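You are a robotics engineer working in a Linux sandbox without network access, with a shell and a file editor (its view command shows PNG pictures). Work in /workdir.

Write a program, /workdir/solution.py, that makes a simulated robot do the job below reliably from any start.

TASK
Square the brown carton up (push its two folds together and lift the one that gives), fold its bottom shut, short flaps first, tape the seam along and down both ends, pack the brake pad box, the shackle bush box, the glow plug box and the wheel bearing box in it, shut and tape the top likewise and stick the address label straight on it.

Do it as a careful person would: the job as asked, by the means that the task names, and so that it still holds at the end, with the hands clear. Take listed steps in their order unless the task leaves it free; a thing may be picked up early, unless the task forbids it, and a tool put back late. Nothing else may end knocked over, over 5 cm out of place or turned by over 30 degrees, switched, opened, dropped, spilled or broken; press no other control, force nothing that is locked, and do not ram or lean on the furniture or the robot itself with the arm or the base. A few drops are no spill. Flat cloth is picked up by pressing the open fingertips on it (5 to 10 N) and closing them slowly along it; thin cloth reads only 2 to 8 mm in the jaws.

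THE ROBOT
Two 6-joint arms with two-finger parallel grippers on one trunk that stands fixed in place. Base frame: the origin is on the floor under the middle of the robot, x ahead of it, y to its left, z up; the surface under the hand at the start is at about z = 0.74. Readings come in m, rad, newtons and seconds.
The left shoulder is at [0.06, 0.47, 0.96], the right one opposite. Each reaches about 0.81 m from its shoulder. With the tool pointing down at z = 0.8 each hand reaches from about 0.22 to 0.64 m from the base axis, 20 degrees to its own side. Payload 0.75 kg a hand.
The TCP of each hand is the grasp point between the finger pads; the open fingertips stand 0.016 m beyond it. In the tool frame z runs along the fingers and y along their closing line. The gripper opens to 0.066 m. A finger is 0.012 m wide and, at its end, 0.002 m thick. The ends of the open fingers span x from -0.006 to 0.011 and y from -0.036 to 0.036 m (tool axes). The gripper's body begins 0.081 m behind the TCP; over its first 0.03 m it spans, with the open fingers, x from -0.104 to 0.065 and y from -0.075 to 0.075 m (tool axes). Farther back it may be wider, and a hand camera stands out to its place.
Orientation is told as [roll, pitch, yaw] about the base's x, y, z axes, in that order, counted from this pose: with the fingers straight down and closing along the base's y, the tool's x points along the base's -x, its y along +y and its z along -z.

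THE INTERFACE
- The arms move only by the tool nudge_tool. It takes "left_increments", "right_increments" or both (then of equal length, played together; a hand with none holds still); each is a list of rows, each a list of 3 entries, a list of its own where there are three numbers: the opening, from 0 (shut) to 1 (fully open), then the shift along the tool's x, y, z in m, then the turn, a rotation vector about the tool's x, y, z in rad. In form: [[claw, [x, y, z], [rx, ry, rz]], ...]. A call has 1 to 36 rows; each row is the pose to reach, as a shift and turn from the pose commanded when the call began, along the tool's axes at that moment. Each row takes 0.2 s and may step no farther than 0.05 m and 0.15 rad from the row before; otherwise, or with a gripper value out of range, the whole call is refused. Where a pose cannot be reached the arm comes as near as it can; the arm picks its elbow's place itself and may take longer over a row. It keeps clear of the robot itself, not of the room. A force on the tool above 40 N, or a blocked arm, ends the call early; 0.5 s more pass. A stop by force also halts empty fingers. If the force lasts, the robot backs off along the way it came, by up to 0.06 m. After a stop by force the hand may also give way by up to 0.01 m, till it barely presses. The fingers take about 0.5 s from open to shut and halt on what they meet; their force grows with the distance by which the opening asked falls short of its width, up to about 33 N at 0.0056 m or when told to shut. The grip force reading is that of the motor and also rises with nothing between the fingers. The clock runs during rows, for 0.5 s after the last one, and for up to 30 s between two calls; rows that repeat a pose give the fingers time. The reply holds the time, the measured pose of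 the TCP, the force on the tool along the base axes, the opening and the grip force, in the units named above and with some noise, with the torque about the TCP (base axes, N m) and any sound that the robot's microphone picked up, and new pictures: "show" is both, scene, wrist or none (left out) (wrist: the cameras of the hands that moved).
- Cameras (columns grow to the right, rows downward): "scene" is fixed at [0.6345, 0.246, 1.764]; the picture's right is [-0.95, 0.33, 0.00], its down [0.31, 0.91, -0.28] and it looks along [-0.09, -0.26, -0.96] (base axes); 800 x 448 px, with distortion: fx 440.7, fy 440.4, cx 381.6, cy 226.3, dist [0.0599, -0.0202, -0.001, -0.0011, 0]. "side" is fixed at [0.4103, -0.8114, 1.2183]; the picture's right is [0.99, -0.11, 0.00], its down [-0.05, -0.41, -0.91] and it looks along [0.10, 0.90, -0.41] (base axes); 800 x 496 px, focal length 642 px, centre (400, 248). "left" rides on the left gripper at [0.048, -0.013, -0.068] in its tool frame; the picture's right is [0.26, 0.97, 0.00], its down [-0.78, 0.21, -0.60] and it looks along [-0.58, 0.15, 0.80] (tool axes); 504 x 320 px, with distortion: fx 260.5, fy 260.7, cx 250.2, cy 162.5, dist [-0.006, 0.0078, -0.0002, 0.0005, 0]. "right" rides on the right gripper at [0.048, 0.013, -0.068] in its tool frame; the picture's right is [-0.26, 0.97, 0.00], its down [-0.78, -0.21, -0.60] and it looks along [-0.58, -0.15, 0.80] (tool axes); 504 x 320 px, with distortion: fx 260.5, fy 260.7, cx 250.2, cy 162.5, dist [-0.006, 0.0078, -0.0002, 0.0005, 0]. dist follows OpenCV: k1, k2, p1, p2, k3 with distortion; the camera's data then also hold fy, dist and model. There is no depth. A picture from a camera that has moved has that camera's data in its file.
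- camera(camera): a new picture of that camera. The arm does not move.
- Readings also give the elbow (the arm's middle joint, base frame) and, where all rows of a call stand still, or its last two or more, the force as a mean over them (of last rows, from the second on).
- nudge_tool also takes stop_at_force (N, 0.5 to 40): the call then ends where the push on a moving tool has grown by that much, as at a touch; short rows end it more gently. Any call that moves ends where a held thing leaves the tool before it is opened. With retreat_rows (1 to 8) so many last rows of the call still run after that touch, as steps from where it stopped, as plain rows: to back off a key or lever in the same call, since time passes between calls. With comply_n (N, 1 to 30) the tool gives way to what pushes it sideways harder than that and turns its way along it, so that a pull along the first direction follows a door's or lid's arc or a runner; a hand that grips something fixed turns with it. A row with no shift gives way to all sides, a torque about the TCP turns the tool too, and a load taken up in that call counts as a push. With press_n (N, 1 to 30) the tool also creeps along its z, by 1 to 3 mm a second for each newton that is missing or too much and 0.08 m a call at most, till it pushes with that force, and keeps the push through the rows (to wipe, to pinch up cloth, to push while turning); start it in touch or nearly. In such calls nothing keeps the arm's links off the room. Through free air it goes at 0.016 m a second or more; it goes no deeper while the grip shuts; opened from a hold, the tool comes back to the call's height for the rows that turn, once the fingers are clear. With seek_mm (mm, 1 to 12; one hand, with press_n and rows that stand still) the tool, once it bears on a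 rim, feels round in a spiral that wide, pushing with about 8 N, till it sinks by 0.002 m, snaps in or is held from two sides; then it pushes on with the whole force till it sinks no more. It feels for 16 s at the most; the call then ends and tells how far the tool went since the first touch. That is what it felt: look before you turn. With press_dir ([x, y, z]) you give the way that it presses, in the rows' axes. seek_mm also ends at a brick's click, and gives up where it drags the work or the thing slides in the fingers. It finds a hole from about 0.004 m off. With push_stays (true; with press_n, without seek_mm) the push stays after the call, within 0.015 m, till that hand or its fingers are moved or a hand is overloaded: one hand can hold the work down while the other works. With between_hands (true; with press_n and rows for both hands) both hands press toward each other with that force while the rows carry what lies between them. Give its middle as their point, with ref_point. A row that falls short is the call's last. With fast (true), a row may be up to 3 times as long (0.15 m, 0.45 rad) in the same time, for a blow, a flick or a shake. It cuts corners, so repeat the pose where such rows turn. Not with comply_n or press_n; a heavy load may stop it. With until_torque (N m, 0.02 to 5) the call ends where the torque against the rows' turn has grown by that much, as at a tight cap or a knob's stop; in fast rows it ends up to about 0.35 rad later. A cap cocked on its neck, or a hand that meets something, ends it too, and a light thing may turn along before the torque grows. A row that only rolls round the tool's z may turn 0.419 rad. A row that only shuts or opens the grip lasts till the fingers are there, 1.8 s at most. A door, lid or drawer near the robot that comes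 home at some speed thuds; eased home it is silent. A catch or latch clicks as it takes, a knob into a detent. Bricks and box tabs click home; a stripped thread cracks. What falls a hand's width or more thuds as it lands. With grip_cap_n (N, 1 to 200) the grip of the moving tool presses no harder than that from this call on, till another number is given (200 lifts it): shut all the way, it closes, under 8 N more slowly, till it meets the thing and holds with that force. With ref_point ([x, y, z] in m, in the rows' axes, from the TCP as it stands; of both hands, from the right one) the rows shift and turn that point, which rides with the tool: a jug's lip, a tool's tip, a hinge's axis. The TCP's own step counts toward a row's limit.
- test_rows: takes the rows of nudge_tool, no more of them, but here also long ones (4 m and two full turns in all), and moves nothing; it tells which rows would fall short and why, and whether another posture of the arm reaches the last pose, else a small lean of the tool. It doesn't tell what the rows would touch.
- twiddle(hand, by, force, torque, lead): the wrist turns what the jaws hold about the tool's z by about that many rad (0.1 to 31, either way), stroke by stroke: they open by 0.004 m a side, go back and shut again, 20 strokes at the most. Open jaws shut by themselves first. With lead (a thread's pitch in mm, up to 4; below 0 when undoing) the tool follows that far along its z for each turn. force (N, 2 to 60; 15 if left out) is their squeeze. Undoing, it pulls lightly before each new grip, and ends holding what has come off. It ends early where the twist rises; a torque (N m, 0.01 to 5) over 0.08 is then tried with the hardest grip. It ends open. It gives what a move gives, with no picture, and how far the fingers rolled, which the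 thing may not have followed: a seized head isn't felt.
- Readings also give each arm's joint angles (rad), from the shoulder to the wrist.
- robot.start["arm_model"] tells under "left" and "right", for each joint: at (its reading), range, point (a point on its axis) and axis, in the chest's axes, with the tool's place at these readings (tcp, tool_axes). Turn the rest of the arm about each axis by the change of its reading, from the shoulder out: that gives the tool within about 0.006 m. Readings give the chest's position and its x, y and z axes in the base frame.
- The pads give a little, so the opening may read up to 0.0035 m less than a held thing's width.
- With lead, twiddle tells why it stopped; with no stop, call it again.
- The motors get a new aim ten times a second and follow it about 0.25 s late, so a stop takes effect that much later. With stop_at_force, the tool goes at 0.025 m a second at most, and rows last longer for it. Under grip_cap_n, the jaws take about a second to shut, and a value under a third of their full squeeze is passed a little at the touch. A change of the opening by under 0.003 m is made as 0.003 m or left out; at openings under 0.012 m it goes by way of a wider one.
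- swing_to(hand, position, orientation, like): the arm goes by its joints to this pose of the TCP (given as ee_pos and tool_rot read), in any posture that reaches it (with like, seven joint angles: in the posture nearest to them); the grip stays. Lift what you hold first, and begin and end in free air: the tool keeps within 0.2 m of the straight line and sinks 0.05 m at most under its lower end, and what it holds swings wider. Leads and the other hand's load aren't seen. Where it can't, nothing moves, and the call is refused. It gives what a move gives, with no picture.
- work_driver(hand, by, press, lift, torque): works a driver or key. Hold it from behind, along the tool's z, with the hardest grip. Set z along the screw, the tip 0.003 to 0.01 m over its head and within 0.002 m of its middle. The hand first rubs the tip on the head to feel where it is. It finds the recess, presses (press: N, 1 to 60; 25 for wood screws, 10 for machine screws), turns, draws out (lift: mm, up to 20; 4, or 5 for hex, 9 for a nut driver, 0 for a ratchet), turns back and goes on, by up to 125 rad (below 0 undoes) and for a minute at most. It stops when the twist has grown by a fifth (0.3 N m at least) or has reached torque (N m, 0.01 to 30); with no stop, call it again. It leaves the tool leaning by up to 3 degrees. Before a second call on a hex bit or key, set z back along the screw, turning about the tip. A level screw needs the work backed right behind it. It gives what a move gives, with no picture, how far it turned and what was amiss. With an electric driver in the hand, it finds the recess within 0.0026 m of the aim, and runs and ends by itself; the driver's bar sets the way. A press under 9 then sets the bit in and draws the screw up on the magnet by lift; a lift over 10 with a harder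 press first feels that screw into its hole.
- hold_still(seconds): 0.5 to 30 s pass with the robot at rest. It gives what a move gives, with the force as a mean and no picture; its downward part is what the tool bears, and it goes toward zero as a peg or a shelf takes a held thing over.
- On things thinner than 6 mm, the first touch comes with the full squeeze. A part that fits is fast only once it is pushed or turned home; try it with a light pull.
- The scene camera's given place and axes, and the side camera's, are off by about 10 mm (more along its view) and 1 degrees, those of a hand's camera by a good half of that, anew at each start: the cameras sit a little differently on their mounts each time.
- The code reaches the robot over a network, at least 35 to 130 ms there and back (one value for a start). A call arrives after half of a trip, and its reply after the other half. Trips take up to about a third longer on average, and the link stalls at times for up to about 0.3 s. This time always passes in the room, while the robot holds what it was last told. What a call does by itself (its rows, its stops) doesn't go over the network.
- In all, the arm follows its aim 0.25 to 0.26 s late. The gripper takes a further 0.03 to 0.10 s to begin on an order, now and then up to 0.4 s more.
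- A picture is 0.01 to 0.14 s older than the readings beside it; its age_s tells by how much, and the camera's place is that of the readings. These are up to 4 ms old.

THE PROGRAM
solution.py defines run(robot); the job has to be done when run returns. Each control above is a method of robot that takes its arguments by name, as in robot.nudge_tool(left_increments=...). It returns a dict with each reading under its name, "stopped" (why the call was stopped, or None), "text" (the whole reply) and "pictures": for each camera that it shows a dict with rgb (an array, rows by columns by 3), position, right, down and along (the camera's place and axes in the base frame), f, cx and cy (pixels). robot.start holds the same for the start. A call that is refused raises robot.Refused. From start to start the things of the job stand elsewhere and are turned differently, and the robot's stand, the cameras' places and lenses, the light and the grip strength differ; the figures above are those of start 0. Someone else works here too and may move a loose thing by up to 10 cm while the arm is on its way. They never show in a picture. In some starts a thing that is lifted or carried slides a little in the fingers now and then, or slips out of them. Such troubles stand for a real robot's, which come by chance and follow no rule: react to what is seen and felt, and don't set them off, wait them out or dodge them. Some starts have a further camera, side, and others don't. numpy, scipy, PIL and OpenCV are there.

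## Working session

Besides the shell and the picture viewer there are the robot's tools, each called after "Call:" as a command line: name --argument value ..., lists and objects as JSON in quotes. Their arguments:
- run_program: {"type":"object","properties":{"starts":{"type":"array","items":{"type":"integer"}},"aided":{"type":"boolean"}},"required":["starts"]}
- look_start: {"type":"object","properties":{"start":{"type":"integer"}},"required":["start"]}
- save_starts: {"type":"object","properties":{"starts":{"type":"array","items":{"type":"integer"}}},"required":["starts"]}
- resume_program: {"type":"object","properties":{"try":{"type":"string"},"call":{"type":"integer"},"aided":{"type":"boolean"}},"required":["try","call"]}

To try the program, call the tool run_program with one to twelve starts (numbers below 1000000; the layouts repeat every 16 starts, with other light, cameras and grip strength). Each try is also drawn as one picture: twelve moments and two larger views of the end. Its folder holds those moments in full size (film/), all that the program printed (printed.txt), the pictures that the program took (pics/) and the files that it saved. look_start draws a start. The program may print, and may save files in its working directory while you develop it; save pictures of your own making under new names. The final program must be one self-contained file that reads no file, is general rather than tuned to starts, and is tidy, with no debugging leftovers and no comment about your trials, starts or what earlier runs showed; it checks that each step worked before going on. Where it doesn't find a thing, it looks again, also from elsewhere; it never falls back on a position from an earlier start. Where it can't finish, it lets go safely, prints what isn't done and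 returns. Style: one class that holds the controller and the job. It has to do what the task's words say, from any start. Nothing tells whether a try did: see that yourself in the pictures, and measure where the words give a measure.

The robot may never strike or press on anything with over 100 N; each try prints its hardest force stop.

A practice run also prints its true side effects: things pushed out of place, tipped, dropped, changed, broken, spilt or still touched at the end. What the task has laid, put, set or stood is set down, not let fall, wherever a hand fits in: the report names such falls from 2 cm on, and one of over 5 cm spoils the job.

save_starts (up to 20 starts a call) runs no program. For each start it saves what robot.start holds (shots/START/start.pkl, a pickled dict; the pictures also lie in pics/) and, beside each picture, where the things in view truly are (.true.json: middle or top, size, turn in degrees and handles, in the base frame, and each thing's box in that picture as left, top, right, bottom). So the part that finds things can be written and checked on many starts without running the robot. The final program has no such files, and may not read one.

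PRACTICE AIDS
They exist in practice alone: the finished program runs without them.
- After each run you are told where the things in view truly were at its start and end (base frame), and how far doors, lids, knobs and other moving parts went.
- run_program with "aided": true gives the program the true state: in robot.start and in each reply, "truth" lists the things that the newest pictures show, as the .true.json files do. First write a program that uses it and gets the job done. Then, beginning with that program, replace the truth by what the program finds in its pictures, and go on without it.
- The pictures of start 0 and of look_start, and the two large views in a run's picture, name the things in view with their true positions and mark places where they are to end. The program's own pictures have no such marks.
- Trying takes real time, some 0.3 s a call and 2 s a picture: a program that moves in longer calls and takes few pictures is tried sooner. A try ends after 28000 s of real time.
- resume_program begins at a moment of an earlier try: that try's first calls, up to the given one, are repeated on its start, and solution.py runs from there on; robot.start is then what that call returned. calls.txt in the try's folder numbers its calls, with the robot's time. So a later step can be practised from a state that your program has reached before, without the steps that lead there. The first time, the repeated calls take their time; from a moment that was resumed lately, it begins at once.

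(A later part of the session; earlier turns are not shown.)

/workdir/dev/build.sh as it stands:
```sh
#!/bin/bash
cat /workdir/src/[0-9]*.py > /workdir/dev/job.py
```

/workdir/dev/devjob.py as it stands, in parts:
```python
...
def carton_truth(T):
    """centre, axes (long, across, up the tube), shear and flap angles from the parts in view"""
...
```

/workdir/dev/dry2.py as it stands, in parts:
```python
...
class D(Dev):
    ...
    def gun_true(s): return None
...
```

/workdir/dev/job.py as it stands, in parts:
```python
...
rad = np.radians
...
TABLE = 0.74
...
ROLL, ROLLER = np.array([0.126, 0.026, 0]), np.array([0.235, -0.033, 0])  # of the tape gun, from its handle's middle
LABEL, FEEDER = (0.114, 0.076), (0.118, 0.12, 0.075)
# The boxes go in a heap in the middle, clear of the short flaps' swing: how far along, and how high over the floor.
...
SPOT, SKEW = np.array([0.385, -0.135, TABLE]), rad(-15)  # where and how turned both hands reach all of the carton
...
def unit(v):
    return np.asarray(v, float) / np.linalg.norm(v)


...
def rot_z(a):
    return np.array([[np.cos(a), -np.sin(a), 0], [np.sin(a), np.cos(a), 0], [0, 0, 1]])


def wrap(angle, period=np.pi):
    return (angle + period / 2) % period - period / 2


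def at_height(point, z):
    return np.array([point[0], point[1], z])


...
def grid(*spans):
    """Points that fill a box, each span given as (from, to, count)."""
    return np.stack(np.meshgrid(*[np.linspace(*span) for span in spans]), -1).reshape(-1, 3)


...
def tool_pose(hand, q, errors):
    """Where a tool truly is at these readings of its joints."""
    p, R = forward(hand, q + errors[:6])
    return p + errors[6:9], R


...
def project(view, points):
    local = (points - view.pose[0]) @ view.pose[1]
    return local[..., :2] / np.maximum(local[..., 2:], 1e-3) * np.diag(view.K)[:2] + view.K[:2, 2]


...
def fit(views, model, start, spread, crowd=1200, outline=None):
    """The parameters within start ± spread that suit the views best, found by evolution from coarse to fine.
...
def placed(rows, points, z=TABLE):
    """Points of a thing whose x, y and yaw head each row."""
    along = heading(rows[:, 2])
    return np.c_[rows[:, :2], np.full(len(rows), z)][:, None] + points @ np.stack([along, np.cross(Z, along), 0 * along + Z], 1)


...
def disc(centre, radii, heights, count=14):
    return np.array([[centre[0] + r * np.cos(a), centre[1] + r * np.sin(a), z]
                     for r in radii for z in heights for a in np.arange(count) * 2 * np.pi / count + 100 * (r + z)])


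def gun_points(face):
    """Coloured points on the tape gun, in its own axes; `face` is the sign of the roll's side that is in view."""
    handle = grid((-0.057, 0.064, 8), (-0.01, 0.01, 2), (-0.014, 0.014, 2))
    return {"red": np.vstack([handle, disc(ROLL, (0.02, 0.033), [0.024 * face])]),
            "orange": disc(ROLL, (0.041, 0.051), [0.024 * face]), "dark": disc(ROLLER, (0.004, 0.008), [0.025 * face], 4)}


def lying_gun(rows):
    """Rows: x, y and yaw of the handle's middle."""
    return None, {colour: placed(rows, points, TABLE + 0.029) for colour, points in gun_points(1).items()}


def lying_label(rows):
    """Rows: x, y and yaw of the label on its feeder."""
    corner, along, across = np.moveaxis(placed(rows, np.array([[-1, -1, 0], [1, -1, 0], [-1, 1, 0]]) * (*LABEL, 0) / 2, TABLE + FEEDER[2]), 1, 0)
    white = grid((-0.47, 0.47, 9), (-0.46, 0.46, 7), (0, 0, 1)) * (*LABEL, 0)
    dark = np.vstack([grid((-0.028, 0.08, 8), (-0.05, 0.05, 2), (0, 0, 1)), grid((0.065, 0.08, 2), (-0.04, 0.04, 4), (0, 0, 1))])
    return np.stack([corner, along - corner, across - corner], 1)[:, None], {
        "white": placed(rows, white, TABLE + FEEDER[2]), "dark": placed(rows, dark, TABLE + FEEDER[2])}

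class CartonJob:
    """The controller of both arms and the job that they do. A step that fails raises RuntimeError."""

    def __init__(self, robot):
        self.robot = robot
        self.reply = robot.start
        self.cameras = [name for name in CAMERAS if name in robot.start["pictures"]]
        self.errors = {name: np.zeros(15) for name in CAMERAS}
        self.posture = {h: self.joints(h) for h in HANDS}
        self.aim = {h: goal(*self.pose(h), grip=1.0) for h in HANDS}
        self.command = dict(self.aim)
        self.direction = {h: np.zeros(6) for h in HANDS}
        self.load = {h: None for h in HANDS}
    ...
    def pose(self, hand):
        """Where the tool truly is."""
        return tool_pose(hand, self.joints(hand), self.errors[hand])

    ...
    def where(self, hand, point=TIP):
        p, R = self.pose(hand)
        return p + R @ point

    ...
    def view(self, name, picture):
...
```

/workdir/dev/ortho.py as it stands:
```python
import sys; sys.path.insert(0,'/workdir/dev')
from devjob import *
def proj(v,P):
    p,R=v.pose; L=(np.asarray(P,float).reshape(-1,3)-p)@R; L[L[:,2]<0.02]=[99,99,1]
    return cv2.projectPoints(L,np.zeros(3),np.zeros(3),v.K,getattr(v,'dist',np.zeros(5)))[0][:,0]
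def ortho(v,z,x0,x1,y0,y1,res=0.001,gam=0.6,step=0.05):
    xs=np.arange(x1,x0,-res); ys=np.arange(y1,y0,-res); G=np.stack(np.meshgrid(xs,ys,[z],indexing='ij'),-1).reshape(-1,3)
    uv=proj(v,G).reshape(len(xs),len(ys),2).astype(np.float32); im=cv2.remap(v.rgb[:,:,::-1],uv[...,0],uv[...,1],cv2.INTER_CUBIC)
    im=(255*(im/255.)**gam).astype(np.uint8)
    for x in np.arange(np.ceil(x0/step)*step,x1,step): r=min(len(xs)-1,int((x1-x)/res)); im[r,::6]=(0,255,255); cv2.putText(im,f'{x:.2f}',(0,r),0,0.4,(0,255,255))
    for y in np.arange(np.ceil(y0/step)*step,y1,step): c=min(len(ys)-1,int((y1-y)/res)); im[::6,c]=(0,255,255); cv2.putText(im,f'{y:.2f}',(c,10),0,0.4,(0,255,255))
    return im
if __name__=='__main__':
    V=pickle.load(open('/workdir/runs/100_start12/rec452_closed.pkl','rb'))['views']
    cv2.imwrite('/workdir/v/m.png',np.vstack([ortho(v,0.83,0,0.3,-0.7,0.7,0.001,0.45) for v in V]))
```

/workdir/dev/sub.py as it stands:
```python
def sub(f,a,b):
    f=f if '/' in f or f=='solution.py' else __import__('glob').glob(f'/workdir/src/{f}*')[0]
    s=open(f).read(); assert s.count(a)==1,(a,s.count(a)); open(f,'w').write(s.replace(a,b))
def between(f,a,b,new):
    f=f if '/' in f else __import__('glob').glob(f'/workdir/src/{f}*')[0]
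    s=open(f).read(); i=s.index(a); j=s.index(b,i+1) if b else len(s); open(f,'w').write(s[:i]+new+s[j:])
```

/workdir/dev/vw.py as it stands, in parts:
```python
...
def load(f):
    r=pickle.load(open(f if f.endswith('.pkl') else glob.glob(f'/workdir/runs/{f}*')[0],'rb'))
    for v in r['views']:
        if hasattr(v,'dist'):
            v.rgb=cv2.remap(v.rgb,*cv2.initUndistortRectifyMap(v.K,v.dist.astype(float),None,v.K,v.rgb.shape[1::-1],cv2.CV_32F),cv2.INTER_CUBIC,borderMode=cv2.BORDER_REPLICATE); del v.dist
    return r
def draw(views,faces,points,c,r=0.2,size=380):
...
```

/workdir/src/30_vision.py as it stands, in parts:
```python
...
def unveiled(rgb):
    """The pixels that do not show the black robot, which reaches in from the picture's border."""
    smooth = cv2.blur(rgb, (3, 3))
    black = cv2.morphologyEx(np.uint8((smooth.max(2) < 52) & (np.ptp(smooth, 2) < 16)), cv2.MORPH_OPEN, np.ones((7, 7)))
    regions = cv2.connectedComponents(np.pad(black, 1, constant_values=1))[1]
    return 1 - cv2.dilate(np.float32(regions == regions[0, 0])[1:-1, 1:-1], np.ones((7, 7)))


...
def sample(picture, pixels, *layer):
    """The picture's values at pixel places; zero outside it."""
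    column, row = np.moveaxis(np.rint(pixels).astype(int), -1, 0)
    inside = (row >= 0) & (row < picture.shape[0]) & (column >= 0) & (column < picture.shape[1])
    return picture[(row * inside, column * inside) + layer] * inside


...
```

View /workdir/v/m.png

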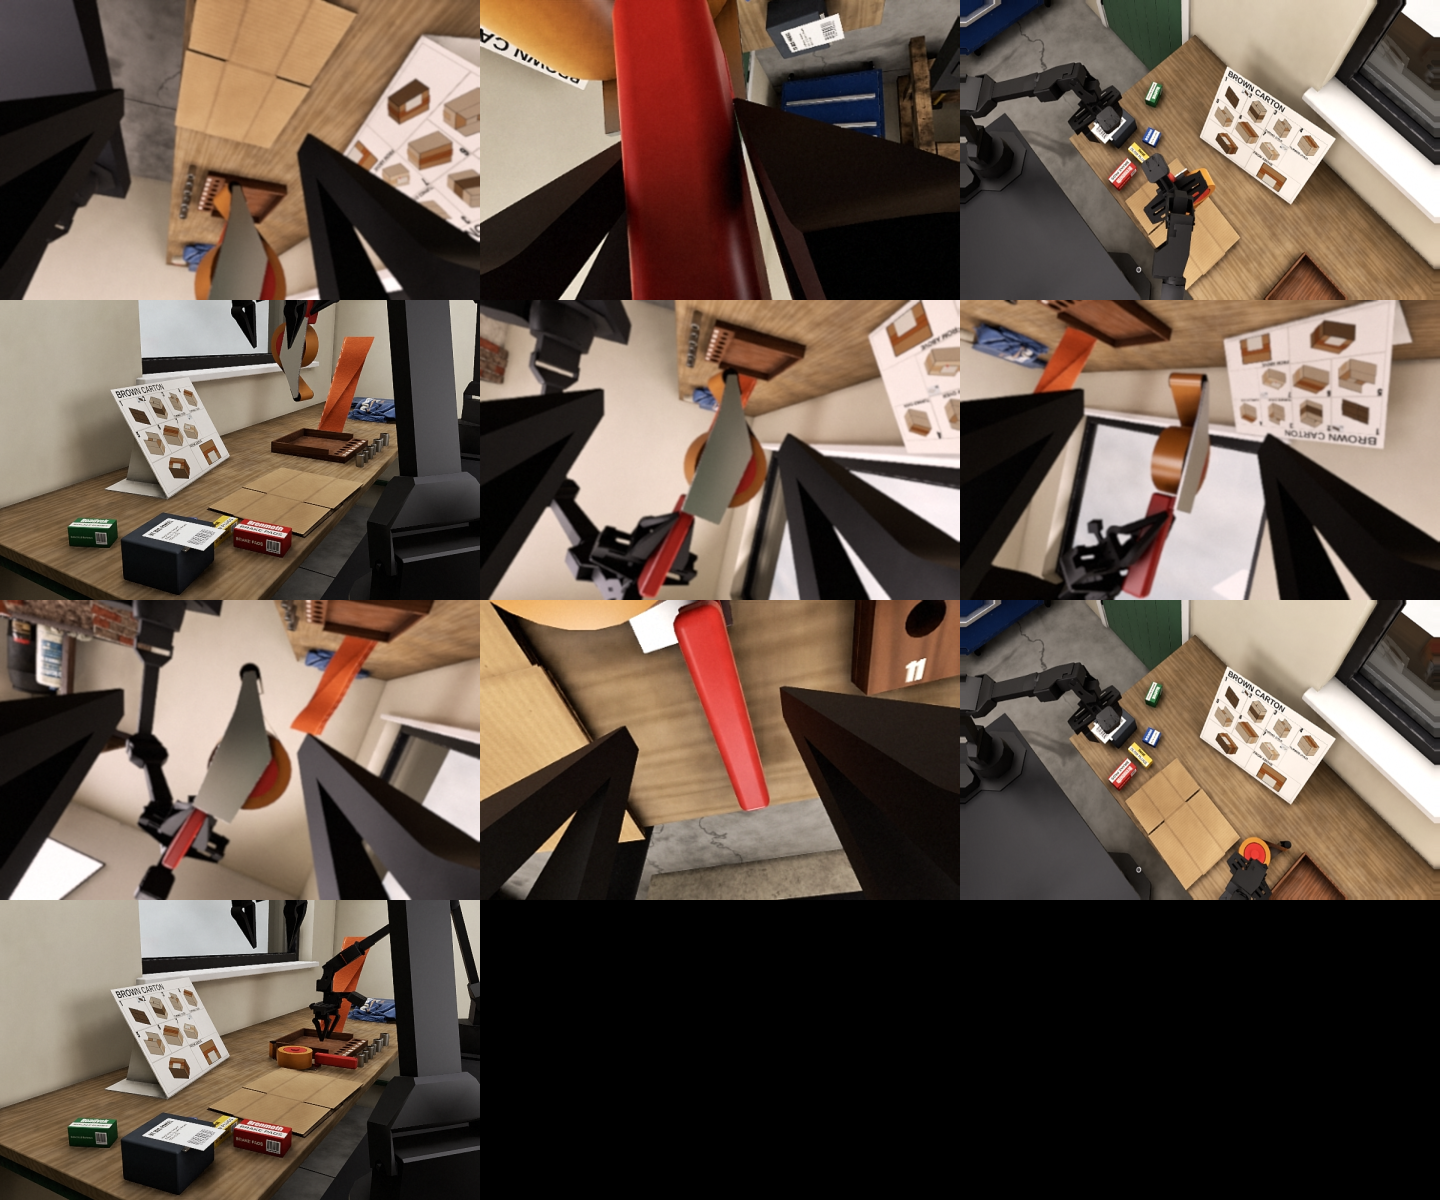

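```bash
cd /workdir && cat > dev/gunv.py <<'EOF'
import sys,time; sys.path.insert(0,'/workdir/dev')
from vw import *
def held(n):
    R=lambda k:load(sorted(glob.glob(f'/workdir/runs/125_start{n}/rec*{k}*'))[0])
    r=R('held0'); v=r['views'][1]; p,Rt=tool_pose('right',v.joints,r['errors']['right'])
    s=NS(truth=r['truth'],pose=lambda h:(p,Rt)); import devjob; devjob.say=lambda *a:None
    hp,G=Dev.gun_true(s)
    return r['views'],[R(f'held{k}')['views'][0] for k in (1,2,3)],p,Rt,hp,G
if __name__=='__main__':
  rows=[]
  for n in (48,50):
    V0,V,p,Rt,hp,G=held(n); o=p+Rt@hp; A=Rt@G; row=[]
    for v in V:
        gx,gy=np.meshgrid(np.arange(-0.08,0.27,0.0005),np.arange(0.09,-0.07,-0.0005))
        P=o+np.stack([gx,gy,0*gx-0.028],-1)@A.T; uv=project(v,P).astype(np.float32)
        im=cv2.remap(v.rgb[:,:,::-1],uv[...,0],uv[...,1],cv2.INTER_CUBIC)
        for x in np.arange(-0.05,0.27,0.05): cv2.line(im,(int((x+0.08)/0.0005),0),(int((x+0.08)/0.0005),320),(0,255,0),1)
        for y in (-0.05,0,0.05): cv2.line(im,(0,int((0.09-y)/0.0005)),(700,int((0.09-y)/0.0005)),(0,255,0),1)
        row.append(im)
    rows.append(np.vstack(row))
  cv2.imwrite('/workdir/v/m.png',np.hstack(rows))
EOF
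python3 dev/gunv.py
```

```text
(no output)
```

View /workdir/v/m.png

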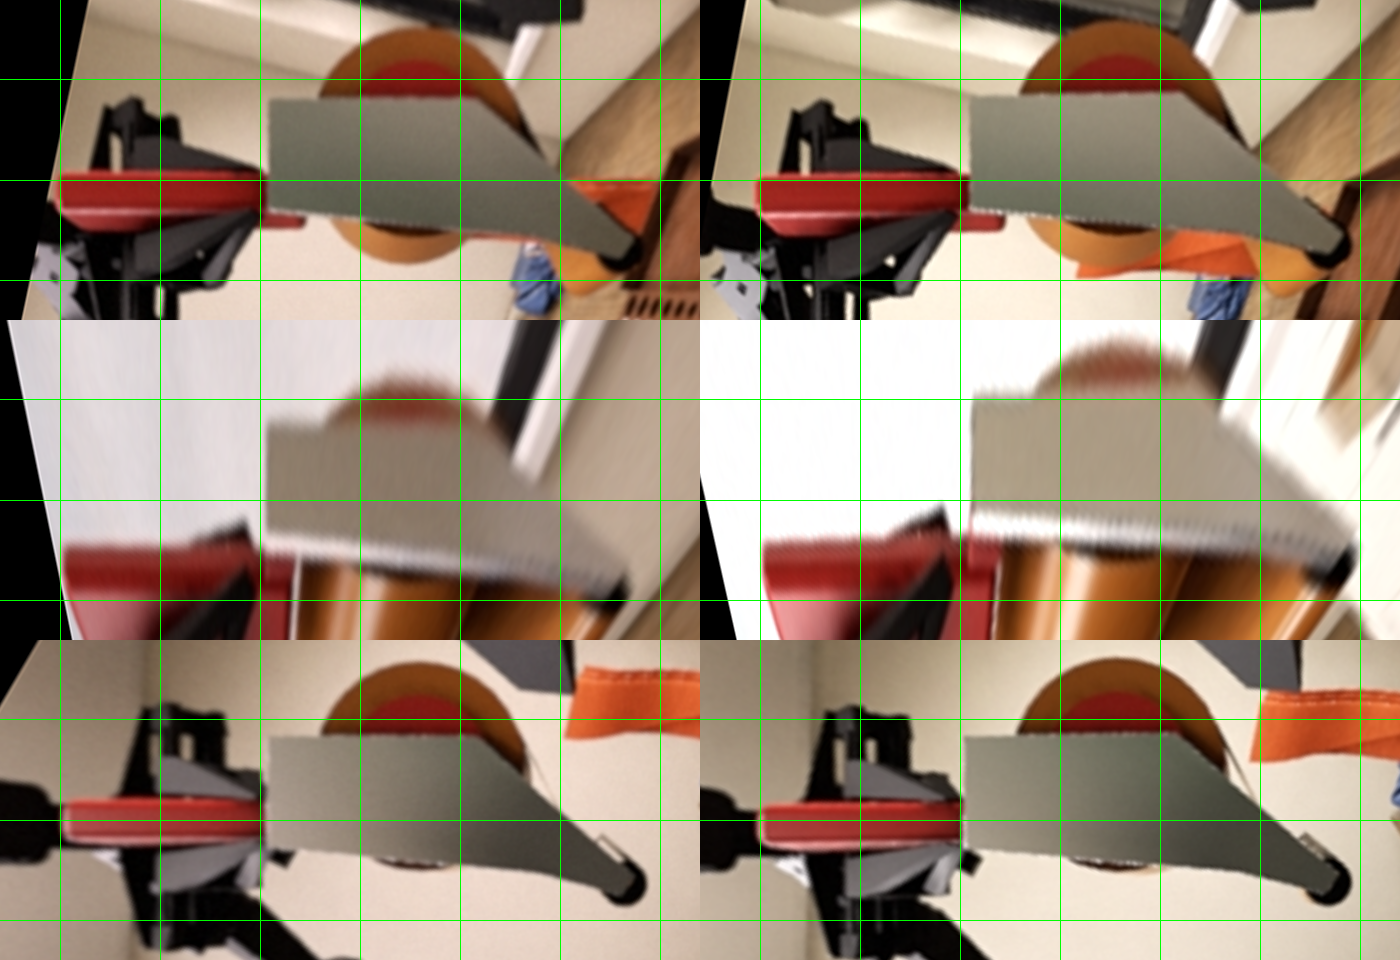

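```bash
cd /workdir && cat > /tmp/e.py <<'EOF'
import sys; sys.path.insert(0,'/workdir/dev')
from sub import *
between('30','def gun_points','def lying_label','''def lying_gun(rows):
    """Rows: x, y and yaw of the handle's middle."""
    points = {"red": np.vstack([grid((-0.057, 0.064, 8), (-0.01, 0.01, 2), (-0.014, 0.014, 2)), disc(ROLL, (0.02, 0.033), [0.024])]),
              "orange": disc(ROLL, (0.041, 0.051), [0.024]), "dark": disc(ROLLER, (0.004, 0.008), [0.025], 4)}
    return None, {colour: placed(rows, points[colour], TABLE + 0.029) for colour in points}


def gun_in_hand(rows):
    """The handle's middle and the gun's axes, in tool axes. Rows: x and z of that middle,
    the gun's turn about the jaws' closing line, and its sway toward one jaw."""
    axes = Rotation.from_euler("YXZ", np.c_[-rows[:, 2], np.full(len(rows), np.pi), rows[:, 3]]).as_matrix()
    return rows[:, :1] * X + rows[:, 1:2] * Z, axes


def held_gun(rows, p, R):
    """The gun as it looks from its side plate's side, in a tool that stands at p, R."""
    middle, axes = gun_in_hand(rows)
    middle, turned = (p + middle @ R.T)[:, None], (R @ axes).transpose(0, 2, 1)
    corners = middle + np.c_[PLATE, np.full(len(PLATE), -0.029)] @ turned
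    faces = np.stack(np.broadcast_arrays(corners[:, :-1], np.diff(corners, axis=1), 0.002 * turned[:, 2:]), 2)
    return faces, {"red": middle + grid((-0.055, 0.04, 8), (-0.009, 0.009, 2), (-0.014, -0.005, 2)) @ turned,
                   "dark": middle + (ROLLER + [[0.009, 0, -0.022], [0.004, -0.008, -0.022], [0.008, 0.005, -0.022]]) @ turned}


''')
sub('00','LABEL, FEEDER =','PLATE = np.array([[0.232, -0.038], [0.175, -0.027], [0.054, -0.014], [0.054, 0.041], [0.16, 0.042], [0.24, -0.031]])\nSEAT = np.array([-0.012, -0.029, rad(51), 0])  # how the gun sits in the hand, give or take\nLABEL, FEEDER =')
EOF
python3 /tmp/e.py; bash dev/build.sh; cat > dev/ev4.py <<'EOF'
from gunv import *
ims=[]
for n in (48,49,50,51,52,54,59,60):
    V0,V,p,Rt,hp,G=held(n); T=p+Rt@(hp+G@ROLLER); o=f'{n}'; e,nn,_=rot_z(SKEW).T
    m=partial(held_gun,p=p,R=Rt)
    for S in ([V[0],V[1]],[V[1],V[2]],V,V[:2]+V0[2:],[V[0]],[V[1]]):
        f=fit(S,m,SEAT,[0.015,0.015,rad(7),rad(4)],600); a,b=gun_in_hand(f.row[None]); d=p+Rt@(a[0]+b[0]@ROLLER)-T
        o+=' | %3.0f %3.0f %3.0f q%.2f'%(1e3*d@e,1e3*d@nn,1e3*d[2],f.quality)
        if len(S)==3: ims.append(draw(S,*m(f.row[None]),T+0.1*Z,0.2))
    a,b=gun_in_hand(SEAT[None]); d=p+Rt@(a[0]+b[0]@ROLLER)-T; print(o,'nominal %3.0f %3.0f %3.0f'%(1e3*d@e,1e3*d@nn,1e3*d[2]))
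cv2.imwrite('/workdir/v/m.png',np.vstack(ims[:2]))
EOF
cd dev; python3 ev4.py
```

```text
48 |   0  -2   2 q0.59 |   3  -3   3 q0.60 |   1  -4   2 q0.73 |  -1   0   2 q0.66 |  -0  -4   2 q0.69 |   3  -5 -22 q0.47 nominal   1   1  -2
49 |   2  -2  -0 q0.59 |   3  -2   0 q0.68 |   3  -4   0 q0.66 |   5  -3  -1 q0.57 |  14 -21   0 q0.53 |  19  -8  -1 q0.53 nominal   4  -9  -2
50 |   1   5  -0 q0.56 |   3   5   0 q0.69 |   3   3   2 q0.68 |   3   5   0 q0.55 |   5  -4  -0 q0.64 |   5   4  -1 q0.59 nominal   3   6   1
51 |   2  -0   2 q0.51 |   0  -1   2 q0.72 |   1  -1   2 q0.70 |  -1  -1   2 q0.62 |   3  -4   1 q0.50 |  10  -3   2 q0.54 nominal   2  -5   2
52 |   1   3   0 q0.54 |   2   2   1 q0.66 |   2   2  -0 q0.67 |  -0   3   2 q0.53 |  11 -14   5 q0.60 |   8  -1   2 q0.53 nominal   1  11  -3
54 |   1   2   1 q0.55 |   2   2   0 q0.66 |   2   1   1 q0.71 |   4  -4   0 q0.59 |   2   2   0 q0.61 |  16  -1   1 q0.47 nominal   3  -7   1
59 |   4   2   3 q0.53 |   3   2   2 q0.71 |   4   2   3 q0.69 |   4   2   2 q0.56 |   5  -2   2 q0.54 |  15  -1   2 q0.53 nominal   2   0  -0
60 |   8   2   0 q0.50 |   7   3   0 q0.62 |   8   2   0 q0.61 |   8   2   0 q0.70 |  11  -4   0 q0.49 |  15   0   0 q0.51 nominal   5  -0   3
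```

```bash
cd /workdir && cat > dev/ev5.py <<'EOF'
import sys,time; sys.path.insert(0,'/workdir/dev')
from vw import *
def E(p,T,per=np.pi): return '%3.0f %3.0f %4.1f'%(*(1e3*(p[:2]-T[:2])),np.degrees(wrap(p[2]-T[2],per)))
for n in (48,49,50,51,52,54,59,60):
    R=lambda k:load(sorted(glob.glob(f'/workdir/runs/125_start{n}/rec*{k}*'))[0])
    r=R('over'); K=r['known']; V=r['views']
    T=np.r_[K['red tape gun']['handles'][0][:2],rad(K['red tape gun']['yaw'])]
    f=fit(V,lying_gun,[0.38,-0.45,0],[0.15,0.2,0.5],3000); o=f'{n} {len(V)} gun {E(f.row,T)} q{f.quality:.2f}'
    H=R('gunhover')['views']
    for S in (H,H[:2],H[:1],V+H[:1]):
        g=fit(S,lying_gun,f.row,[0.015,0.015,0.1],200); o+=f' | {E(g.row,T)} q{g.quality:.2f}'
    print(o,flush=True)
EOF
python3 dev/ev5.py; cat > dev/ev6.py <<'EOF'
import sys,time; sys.path.insert(0,'/workdir/dev')
from vw import *
def E(p,T,per=np.pi): return '%3.0f %3.0f %3.0f'%(*(1e3*(p[:2]-T[:2])),np.degrees(wrap(p[2]-T[2],per)))
res={}
for d in sorted(glob.glob('/workdir/runs/12[345]_start*')):
    r=load(sorted(glob.glob(d+'/rec*over*'))[0]); K=r['known']; V=r['views']
    for name,size in BOXES.items():
        size=np.array(size); col=BOX_COLOURS[name]; m=partial(lying_box,size=size,colour=col); per=np.pi/(1+('wheel' in name))
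        t=K[name]; T=np.r_[t['centre'][:2],rad(t['yaw'])]
        p=fit(V,partial(colour_patch,size=size,colour=col),[0.49,0.1],[0.29,0.35],2000).row
        for key,S,out in (('outline',V,col+' white'),('rgb',V,None),('out-noside',V[:3],col+' white'),('rgb-noside',V[:3],None)):
            f=fit(S,m,[*p,0,TABLE],[0.04,0.04,1.7,0],1200,out); res.setdefault((key,name),[]).append((1e3*np.linalg.norm(f.row[:2]-T[:2]),abs(np.degrees(wrap(f.row[2]-T[2],per))),f.quality))
for k,v in sorted(res.items()):
    v=np.array(v); print(k,'med %.1f'%np.median(v[:,0]),'qmed %.2f min %.2f'%(np.median(v[:,2]),v[:,2].min()),'bad',[tuple(x.round(2).tolist()) for x in v if x[0]>8 or x[1]>8])
EOF
timeout 570 python3 dev/ev6.py
```

```text
48 4 gun  -1  -4  0.6 q0.95 |  -0  -2  0.1 q0.87 |  -3  -2 -0.0 q0.74 |  14  -2 -0.3 q1.00 |  -1  -3  0.2 q0.98
49 4 gun   1   2 -0.5 q0.96 |   0   1 -0.4 q0.96 |  -2   1  0.1 q0.81 |  11   0 -0.6 q0.92 |   1   2 -0.5 q0.95
50 4 gun   6   1  0.3 q0.98 |   7   0  0.4 q0.92 |   5   2 -0.3 q0.87 |   8   0 -1.3 q0.95 |   6   1  0.3 q0.96
51 4 gun   0  -1  0.0 q0.93 |   0  -1 -0.1 q0.97 |   0  -1 -0.1 q0.93 |   2  -1 -0.6 q1.00 |  -0  -1  0.2 q0.95
52 4 gun   2   2  0.4 q0.91 |   1   1  0.6 q0.92 |  -0   2 -0.2 q0.85 |  14   2 -0.7 q1.00 |   2   2  0.4 q0.91
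54 4 gun   2  -0 -0.4 q0.90 |   2  -2  0.0 q0.86 |   1  -1  0.0 q0.77 |  -1   1  2.7 q0.66 |   2  -1 -0.1 q0.91
59 4 gun   0   5 -0.6 q0.91 |   1   3  0.5 q0.88 |  -0   3 -0.1 q0.81 |   3   1 -0.7 q0.94 |   1   4 -0.4 q0.91
60 4 gun   4   6 -0.1 q0.86 |   4   2 -0.0 q0.94 |   3   3 -0.0 q0.82 |  18   2 -0.8 q0.95 |   7   2  0.4 q0.97
('out-noside', 'brake pad box') med 4.8 qmed 0.78 min 0.27 bad [(13.85, 4.64, 0.52), (8.12, 4.13, 0.77), (33.88, 31.88, 0.27), (10.84, 2.82, 0.65), (12.73, 2.25, 0.59), (16.66, 6.01, 0.55)]
('out-noside', 'glow plug box') med 2.6 qmed 0.80 min 0.58 bad []
('out-noside', 'shackle bush box') med 2.5 qmed 0.75 min 0.42 bad [(22.31, 7.58, 0.44)]
('out-noside', 'wheel bearing box') med 2.5 qmed 0.82 min 0.30 bad [(189.28, 17.0, 0.3)]
('outline', 'brake pad box') med 4.6 qmed 0.78 min 0.36 bad [(13.64, 1.18, 0.61), (8.4, 1.1, 0.78), (8.21, 0.42, 0.62), (32.77, 46.65, 0.36), (10.79, 1.39, 0.69), (12.03, 1.13, 0.67), (16.24, 1.75, 0.59)]
('outline', 'glow plug box') med 2.5 qmed 0.80 min 0.71 bad []
('outline', 'shackle bush box') med 2.2 qmed 0.76 min 0.50 bad [(22.72, 4.24, 0.5)]
('outline', 'wheel bearing box') med 2.8 qmed 0.82 min 0.41 bad [(176.01, 6.3, 0.41)]
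('rgb', 'brake pad box') med 4.8 qmed 0.85 min 0.68 bad [(13.65, 1.41, 0.72), (8.68, 2.57, 0.9), (32.77, 1.93, 0.7), (11.21, 3.64, 0.71), (13.49, 5.79, 0.74), (16.24, 1.58, 0.73)]
('rgb', 'glow plug box') med 2.4 qmed 0.85 min 0.79 bad []
('rgb', 'shackle bush box') med 2.5 qmed 0.87 min 0.66 bad [(22.94, 2.38, 0.66)]
('rgb', 'wheel bearing box') med 2.8 qmed 0.86 min 0.54 bad [(174.6, 8.83, 0.54)]
('rgb-noside', 'brake pad box') med 4.7 qmed 0.83 min 0.49 bad [(13.87, 4.12, 0.64), (8.43, 1.24, 0.79), (33.02, 3.85, 0.59), (10.78, 1.44, 0.63), (15.2, 1.66, 0.78), (16.73, 1.64, 0.69)]
('rgb-noside', 'glow plug box') med 2.4 qmed 0.84 min 0.76 bad []
('rgb-noside', 'shackle bush box') med 2.8 qmed 0.86 min 0.52 bad [(22.3, 6.46, 0.52)]
('rgb-noside', 'wheel bearing box') med 2.9 qmed 0.85 min 0.47 bad [(182.16, 2.34, 0.47)]
```

```bash
cd /workdir && grep -A1 "^==\|park" runs/118_start9/log.txt | grep "carton \[\|==" | sed 's/ long.*shear/ shear/; s/ res.*//' | cut -c1-150; grep -h "carton \[" runs/100_start12/log.txt runs/09[0-9]_start12/log.txt | sed 's/ long.*shear/ shear/; s/ res.*//' | tail -30 | uniq
```

```text
== 0 square the carton up
     carton [ 0.39  -0.193  0.746] shear 2.0 bb=0 rb=-0 bt=0 rt=-0
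     carton [ 0.461 -0.208  0.819] shear 91.4 bb=0 lb=-0 rb=-0 bt=0 rt=-0
== 1 fold the bottom's short flaps
     carton [ 0.38  -0.137  0.866] shear 89.7 bb=-1 fb=0 lb=-0 rb=-0
     carton [ 0.38  -0.14   0.866] shear 89.3 bb=-1 fb=0 lb=56 rb=54
     carton [ 0.375 -0.142  0.866] shear 87.7 bb=-1 fb=0 lb=89 rb=91
== 2 shut and tape the bottom
     carton [ 0.379 -0.137  0.866] shear 87.4 bb=-1 fb=0 lb=89 rb=91
     carton [ 0.377 -0.138  0.867] shear 87.5 bb=46 fb=46 lb=90 rb=91
== 3 turn the carton over
     carton [ 0.378 -0.137  0.866] shear 87.5 bb=90 fb=90 lb=90 rb=91
     carton [ 0.374 -0.161  0.793] shear 87.4 bt=1 ft=1 lt=-0 rt=-0
     carton [ 0.372 -0.164  0.792] shear 87.4 bt=-55 ft=-54 lt=-0 rt=-0
     carton [ 0.382 -0.243  0.792] shear 87.4 fb=90 ft=-54 lt=-0 rt=-0
== 4 pack the boxes
     carton [ 0.401 -0.129  0.792] shear 88.7 fb=90 bt=90 ft=90 lt=90 rt=90
     carton [ 0.388 -0.066  0.792] shear 88.7 fb=90 bt=90 ft=90 lt=90 rt=90
     carton [ 0.388 -0.066  0.792] shear 88.7 bt=90 ft=90 lt=90 rt=90
     carton [ 0.401 -0.129  0.792] shear 88.7 fb=90 lb=90 rb=90 bt=90 ft=90 lt=90 rt=90
     carton [ 0.401 -0.129  0.792] shear 88.7 lb=90 rb=90 bt=90 ft=90 lt=90 rt=90
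     carton [ 0.401 -0.129  0.792] shear 88.7 bt=90 ft=90 lt=90 rt=90
     carton [ 0.401 -0.129  0.792] shear 88.7 fb=90 lb=90 bt=90 ft=90 lt=90 rt=90
     carton [ 0.401 -0.129  0.792] shear 88.7 bt=90 ft=90 lt=90 rt=90
```

```bash
cd /workdir && cat > dev/ev6.py <<'EOF'
import sys,time; sys.path.insert(0,'/workdir/dev')
from vw import *
res={}; t0=time.time()
for d in sorted(glob.glob('/workdir/runs/12[345]_start*')):
    r=load(sorted(glob.glob(d+'/rec*over*'))[0]); K=r['known']; S=load(sorted(glob.glob(d+'/rec*survey*'))[0])['views']
    V=[v for v in S if v.name in('left','scene')]
    for name,size in BOXES.items():
        size=np.array(size); col=BOX_COLOURS[name]; m=partial(lying_box,size=size,colour=col); per=np.pi/(1+('wheel' in name))
        t=K[name]; T=np.r_[t['centre'][:2],rad(t['yaw'])]
        p=fit(V,partial(colour_patch,size=size,colour=col),[0.49,0.1],[0.29,0.35],1500).row
        f=fit(V,m,[*p,0,TABLE],[0.04,0.04,1.7,0],600); res.setdefault(name,[]).append((1e3*np.linalg.norm(f.row[:2]-T[:2]),abs(np.degrees(wrap(f.row[2]-T[2],per))),f.quality))
    if time.time()-t0>480: break
for k,v in sorted(res.items()):
    v=np.array(v); print(k,len(v),'med %.1f'%np.median(v[:,0]),'qmed %.2f min %.2f'%(np.median(v[:,2]),v[:,2].min()),'bad',[tuple(x.round(2).tolist()) for x in v if x[0]>6 or x[1]>6])
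print(time.time()-t0)
EOF
timeout 570 python3 dev/ev6.py
```

```text
brake pad box 24 med 3.7 qmed 0.91 min 0.77 bad []
glow plug box 24 med 2.5 qmed 0.93 min 0.85 bad []
shackle bush box 24 med 2.3 qmed 0.92 min 0.85 bad []
wheel bearing box 24 med 2.5 qmed 0.93 min 0.84 bad []
241.77838230133057
```

```bash
cd /workdir && cat >> src/30_vision.py <<'EOF'


def tape_contrast(view, spots, normal, across):
    """How much more orange spots are than the card to their left and right; NaN where the view does not show them."""
    pixels = project(view, spots + np.array([-0.058, -0.006, 0.006, 0.058])[:, None, None] * across)
    logs = np.log(cv2.blur(view.rgb, (3, 3)) + 12.0)
    tint = sample(logs[..., 0] - logs[..., 2], pixels)
    shown = sample(unveiled(view.rgb), pixels).all(0) & (unit(view.pose[0] - spots.mean(0)) @ normal > 0.15)
    return np.where(shown, tint[1:3].min(0) - tint[::3].mean(0), np.nan)
EOF
bash dev/build.sh; cat > dev/ev7.py <<'EOF'
import sys,time; sys.path.insert(0,'/workdir/dev')
from vw import *
np.set_printoptions(precision=2)
for f in sys.argv[1:]:
  for g in sorted(glob.glob(f'/workdir/runs/{f}*')):
    r=load(g); c=carton_truth(r['truth']); top=0.9185 if c.R[2,2]<0 else 0.847; e=c.R[:,0]*np.sign(c.R[0,0]); n=np.cross(Z,e); m=at_height(c.centre,top); print(g)
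    for v in r['views']:
        print('  ',v.name[:2],tape_contrast(v,m+np.outer(np.linspace(-0.1,0.1,9),e),Z,n),*[tape_contrast(v,m+s*0.113*e-np.outer([0.01,0.02,0.03,0.04,0.05],Z),s*e,n) for s in (1,-1)])
EOF
python3 dev/ev7.py 118_start9/rec209 097_start12/rec452 | sed 's/ nan/ ./g; s/\[nan/[./g' | tr -s ' '
cat > dev/ev8.py <<'EOF'
import sys,time; sys.path.insert(0,'/workdir/dev')
from vw import *
for g in ['118_start9/rec042','118_start9/rec076','121_start11/rec096','116_start9/rec073','112_start0/rec069','123_start33/rec*flat','124_start44/rec*flat']:
    r=load(g); c=carton_truth(r['known'] if 'flat' in g else r['truth']); e=c.R[:,0]; yaw=wrap(np.arctan2(e[1],e[0])-np.pi/2); T=np.r_[(c.centre+0.075*np.cos(rad(c.shear))*rot_z(yaw)@Y)[:2],yaw,rad(c.shear)]
    o=g[:16]
    for s,d in ((2,0),(35,28),(90,28)):
        f=fit(r['views'],lying_carton,[0.42,-0.12,0,rad(s)],[0.14,0.2,0.7,rad(d)],4000); E=f.row-T; o+=' | %4.0f %4.0f %4.1f %4.1f q%.2f'%(*E[:2]*1e3,*np.degrees(E[2:]),f.quality)
    print(o)
EOF
python3 dev/ev8.py
```

```text
/workdir/runs/118_start9/rec209_upturned.pkl
 le [-0.01 -0.03 0.66 0.7 0.71 0.71 0.73 0.74 0.72] [. . . . .] [. . . . .]
 ri [ 0. -0.02 0.38 0.62 0.65 0.67 0.68 0.69 0.71] [. . . . .] [. . . . .]
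 sc [-0. -0.04 0.31 0.47 0.52 0.56 0.63 0.66 0.7 ] [. . . . .] [. . . . .]
 si [-0.03 -0.04 0.48 0.48 0.5 0.58 0.67 0.74 0.73] [. . . . .] [0. 0.12 0.8 0.8 0.8 ]
/workdir/runs/097_start12/rec452_closed.pkl
 le [ 0.01 0.01 -0.01 -0.02 -0.03 -0.03 0.79 0.76 0.77] [. . . . .] [0.12 0.13 0.19 0.46 0.65]
 ri [ 0.04 -0.02 -0.03 -0.04 -0.05 -0.05 0.66 0.68 0.69] [0.48 0.37 0.32 0.17 0.2 ] [. . . . .]
 sc [ 0.02 0.01 -0.01 -0.03 -0.03 -0.03 0.57 0.58 0.61] [. . . . .] [. . . . .]
 si [-0.03 0. -0.01 -0.01 -0.01 -0.02 0.64 0.67 0.68] [. . . . .] [. . . . .]
118_start9/rec04 |    3   -3  0.2  0.0 q0.91 |    2   -4  0.5  5.0 q0.89 |   -1 -159  1.0 87.8 q0.49
118_start9/rec07 |    2   -0 -0.3 -89.4 q0.43 |    1   -1 -1.6 -78.7 q0.49 |    3   -0  0.2 -0.4 q0.96
121_start11/rec0 | -128  146 -4.8 -89.5 q0.42 |  -20  244 -1.6 -61.4 q0.55 |    0    1 -0.1 -1.5 q0.89
116_start9/rec07 |    3  -23  2.6 -89.4 q0.46 |    3    5  2.1 -81.5 q0.56 |    4    3 -0.7  0.9 q0.90
112_start0/rec06 |   -4    9  0.6 -89.4 q0.49 |   -1   27  1.7 -76.3 q0.51 |   -0   -1 -0.6  1.3 q0.89
123_start33/rec* |    2    2 -0.2  0.0 q0.92 |    2    3 -0.5  5.0 q0.90 |    5    1 -1.1 74.6 q0.54
124_start44/rec* |    4    5 -0.1  0.0 q0.85 |    3 -148  0.0 22.9 q0.61 |    2 -153  2.9 96.0 q0.44
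```

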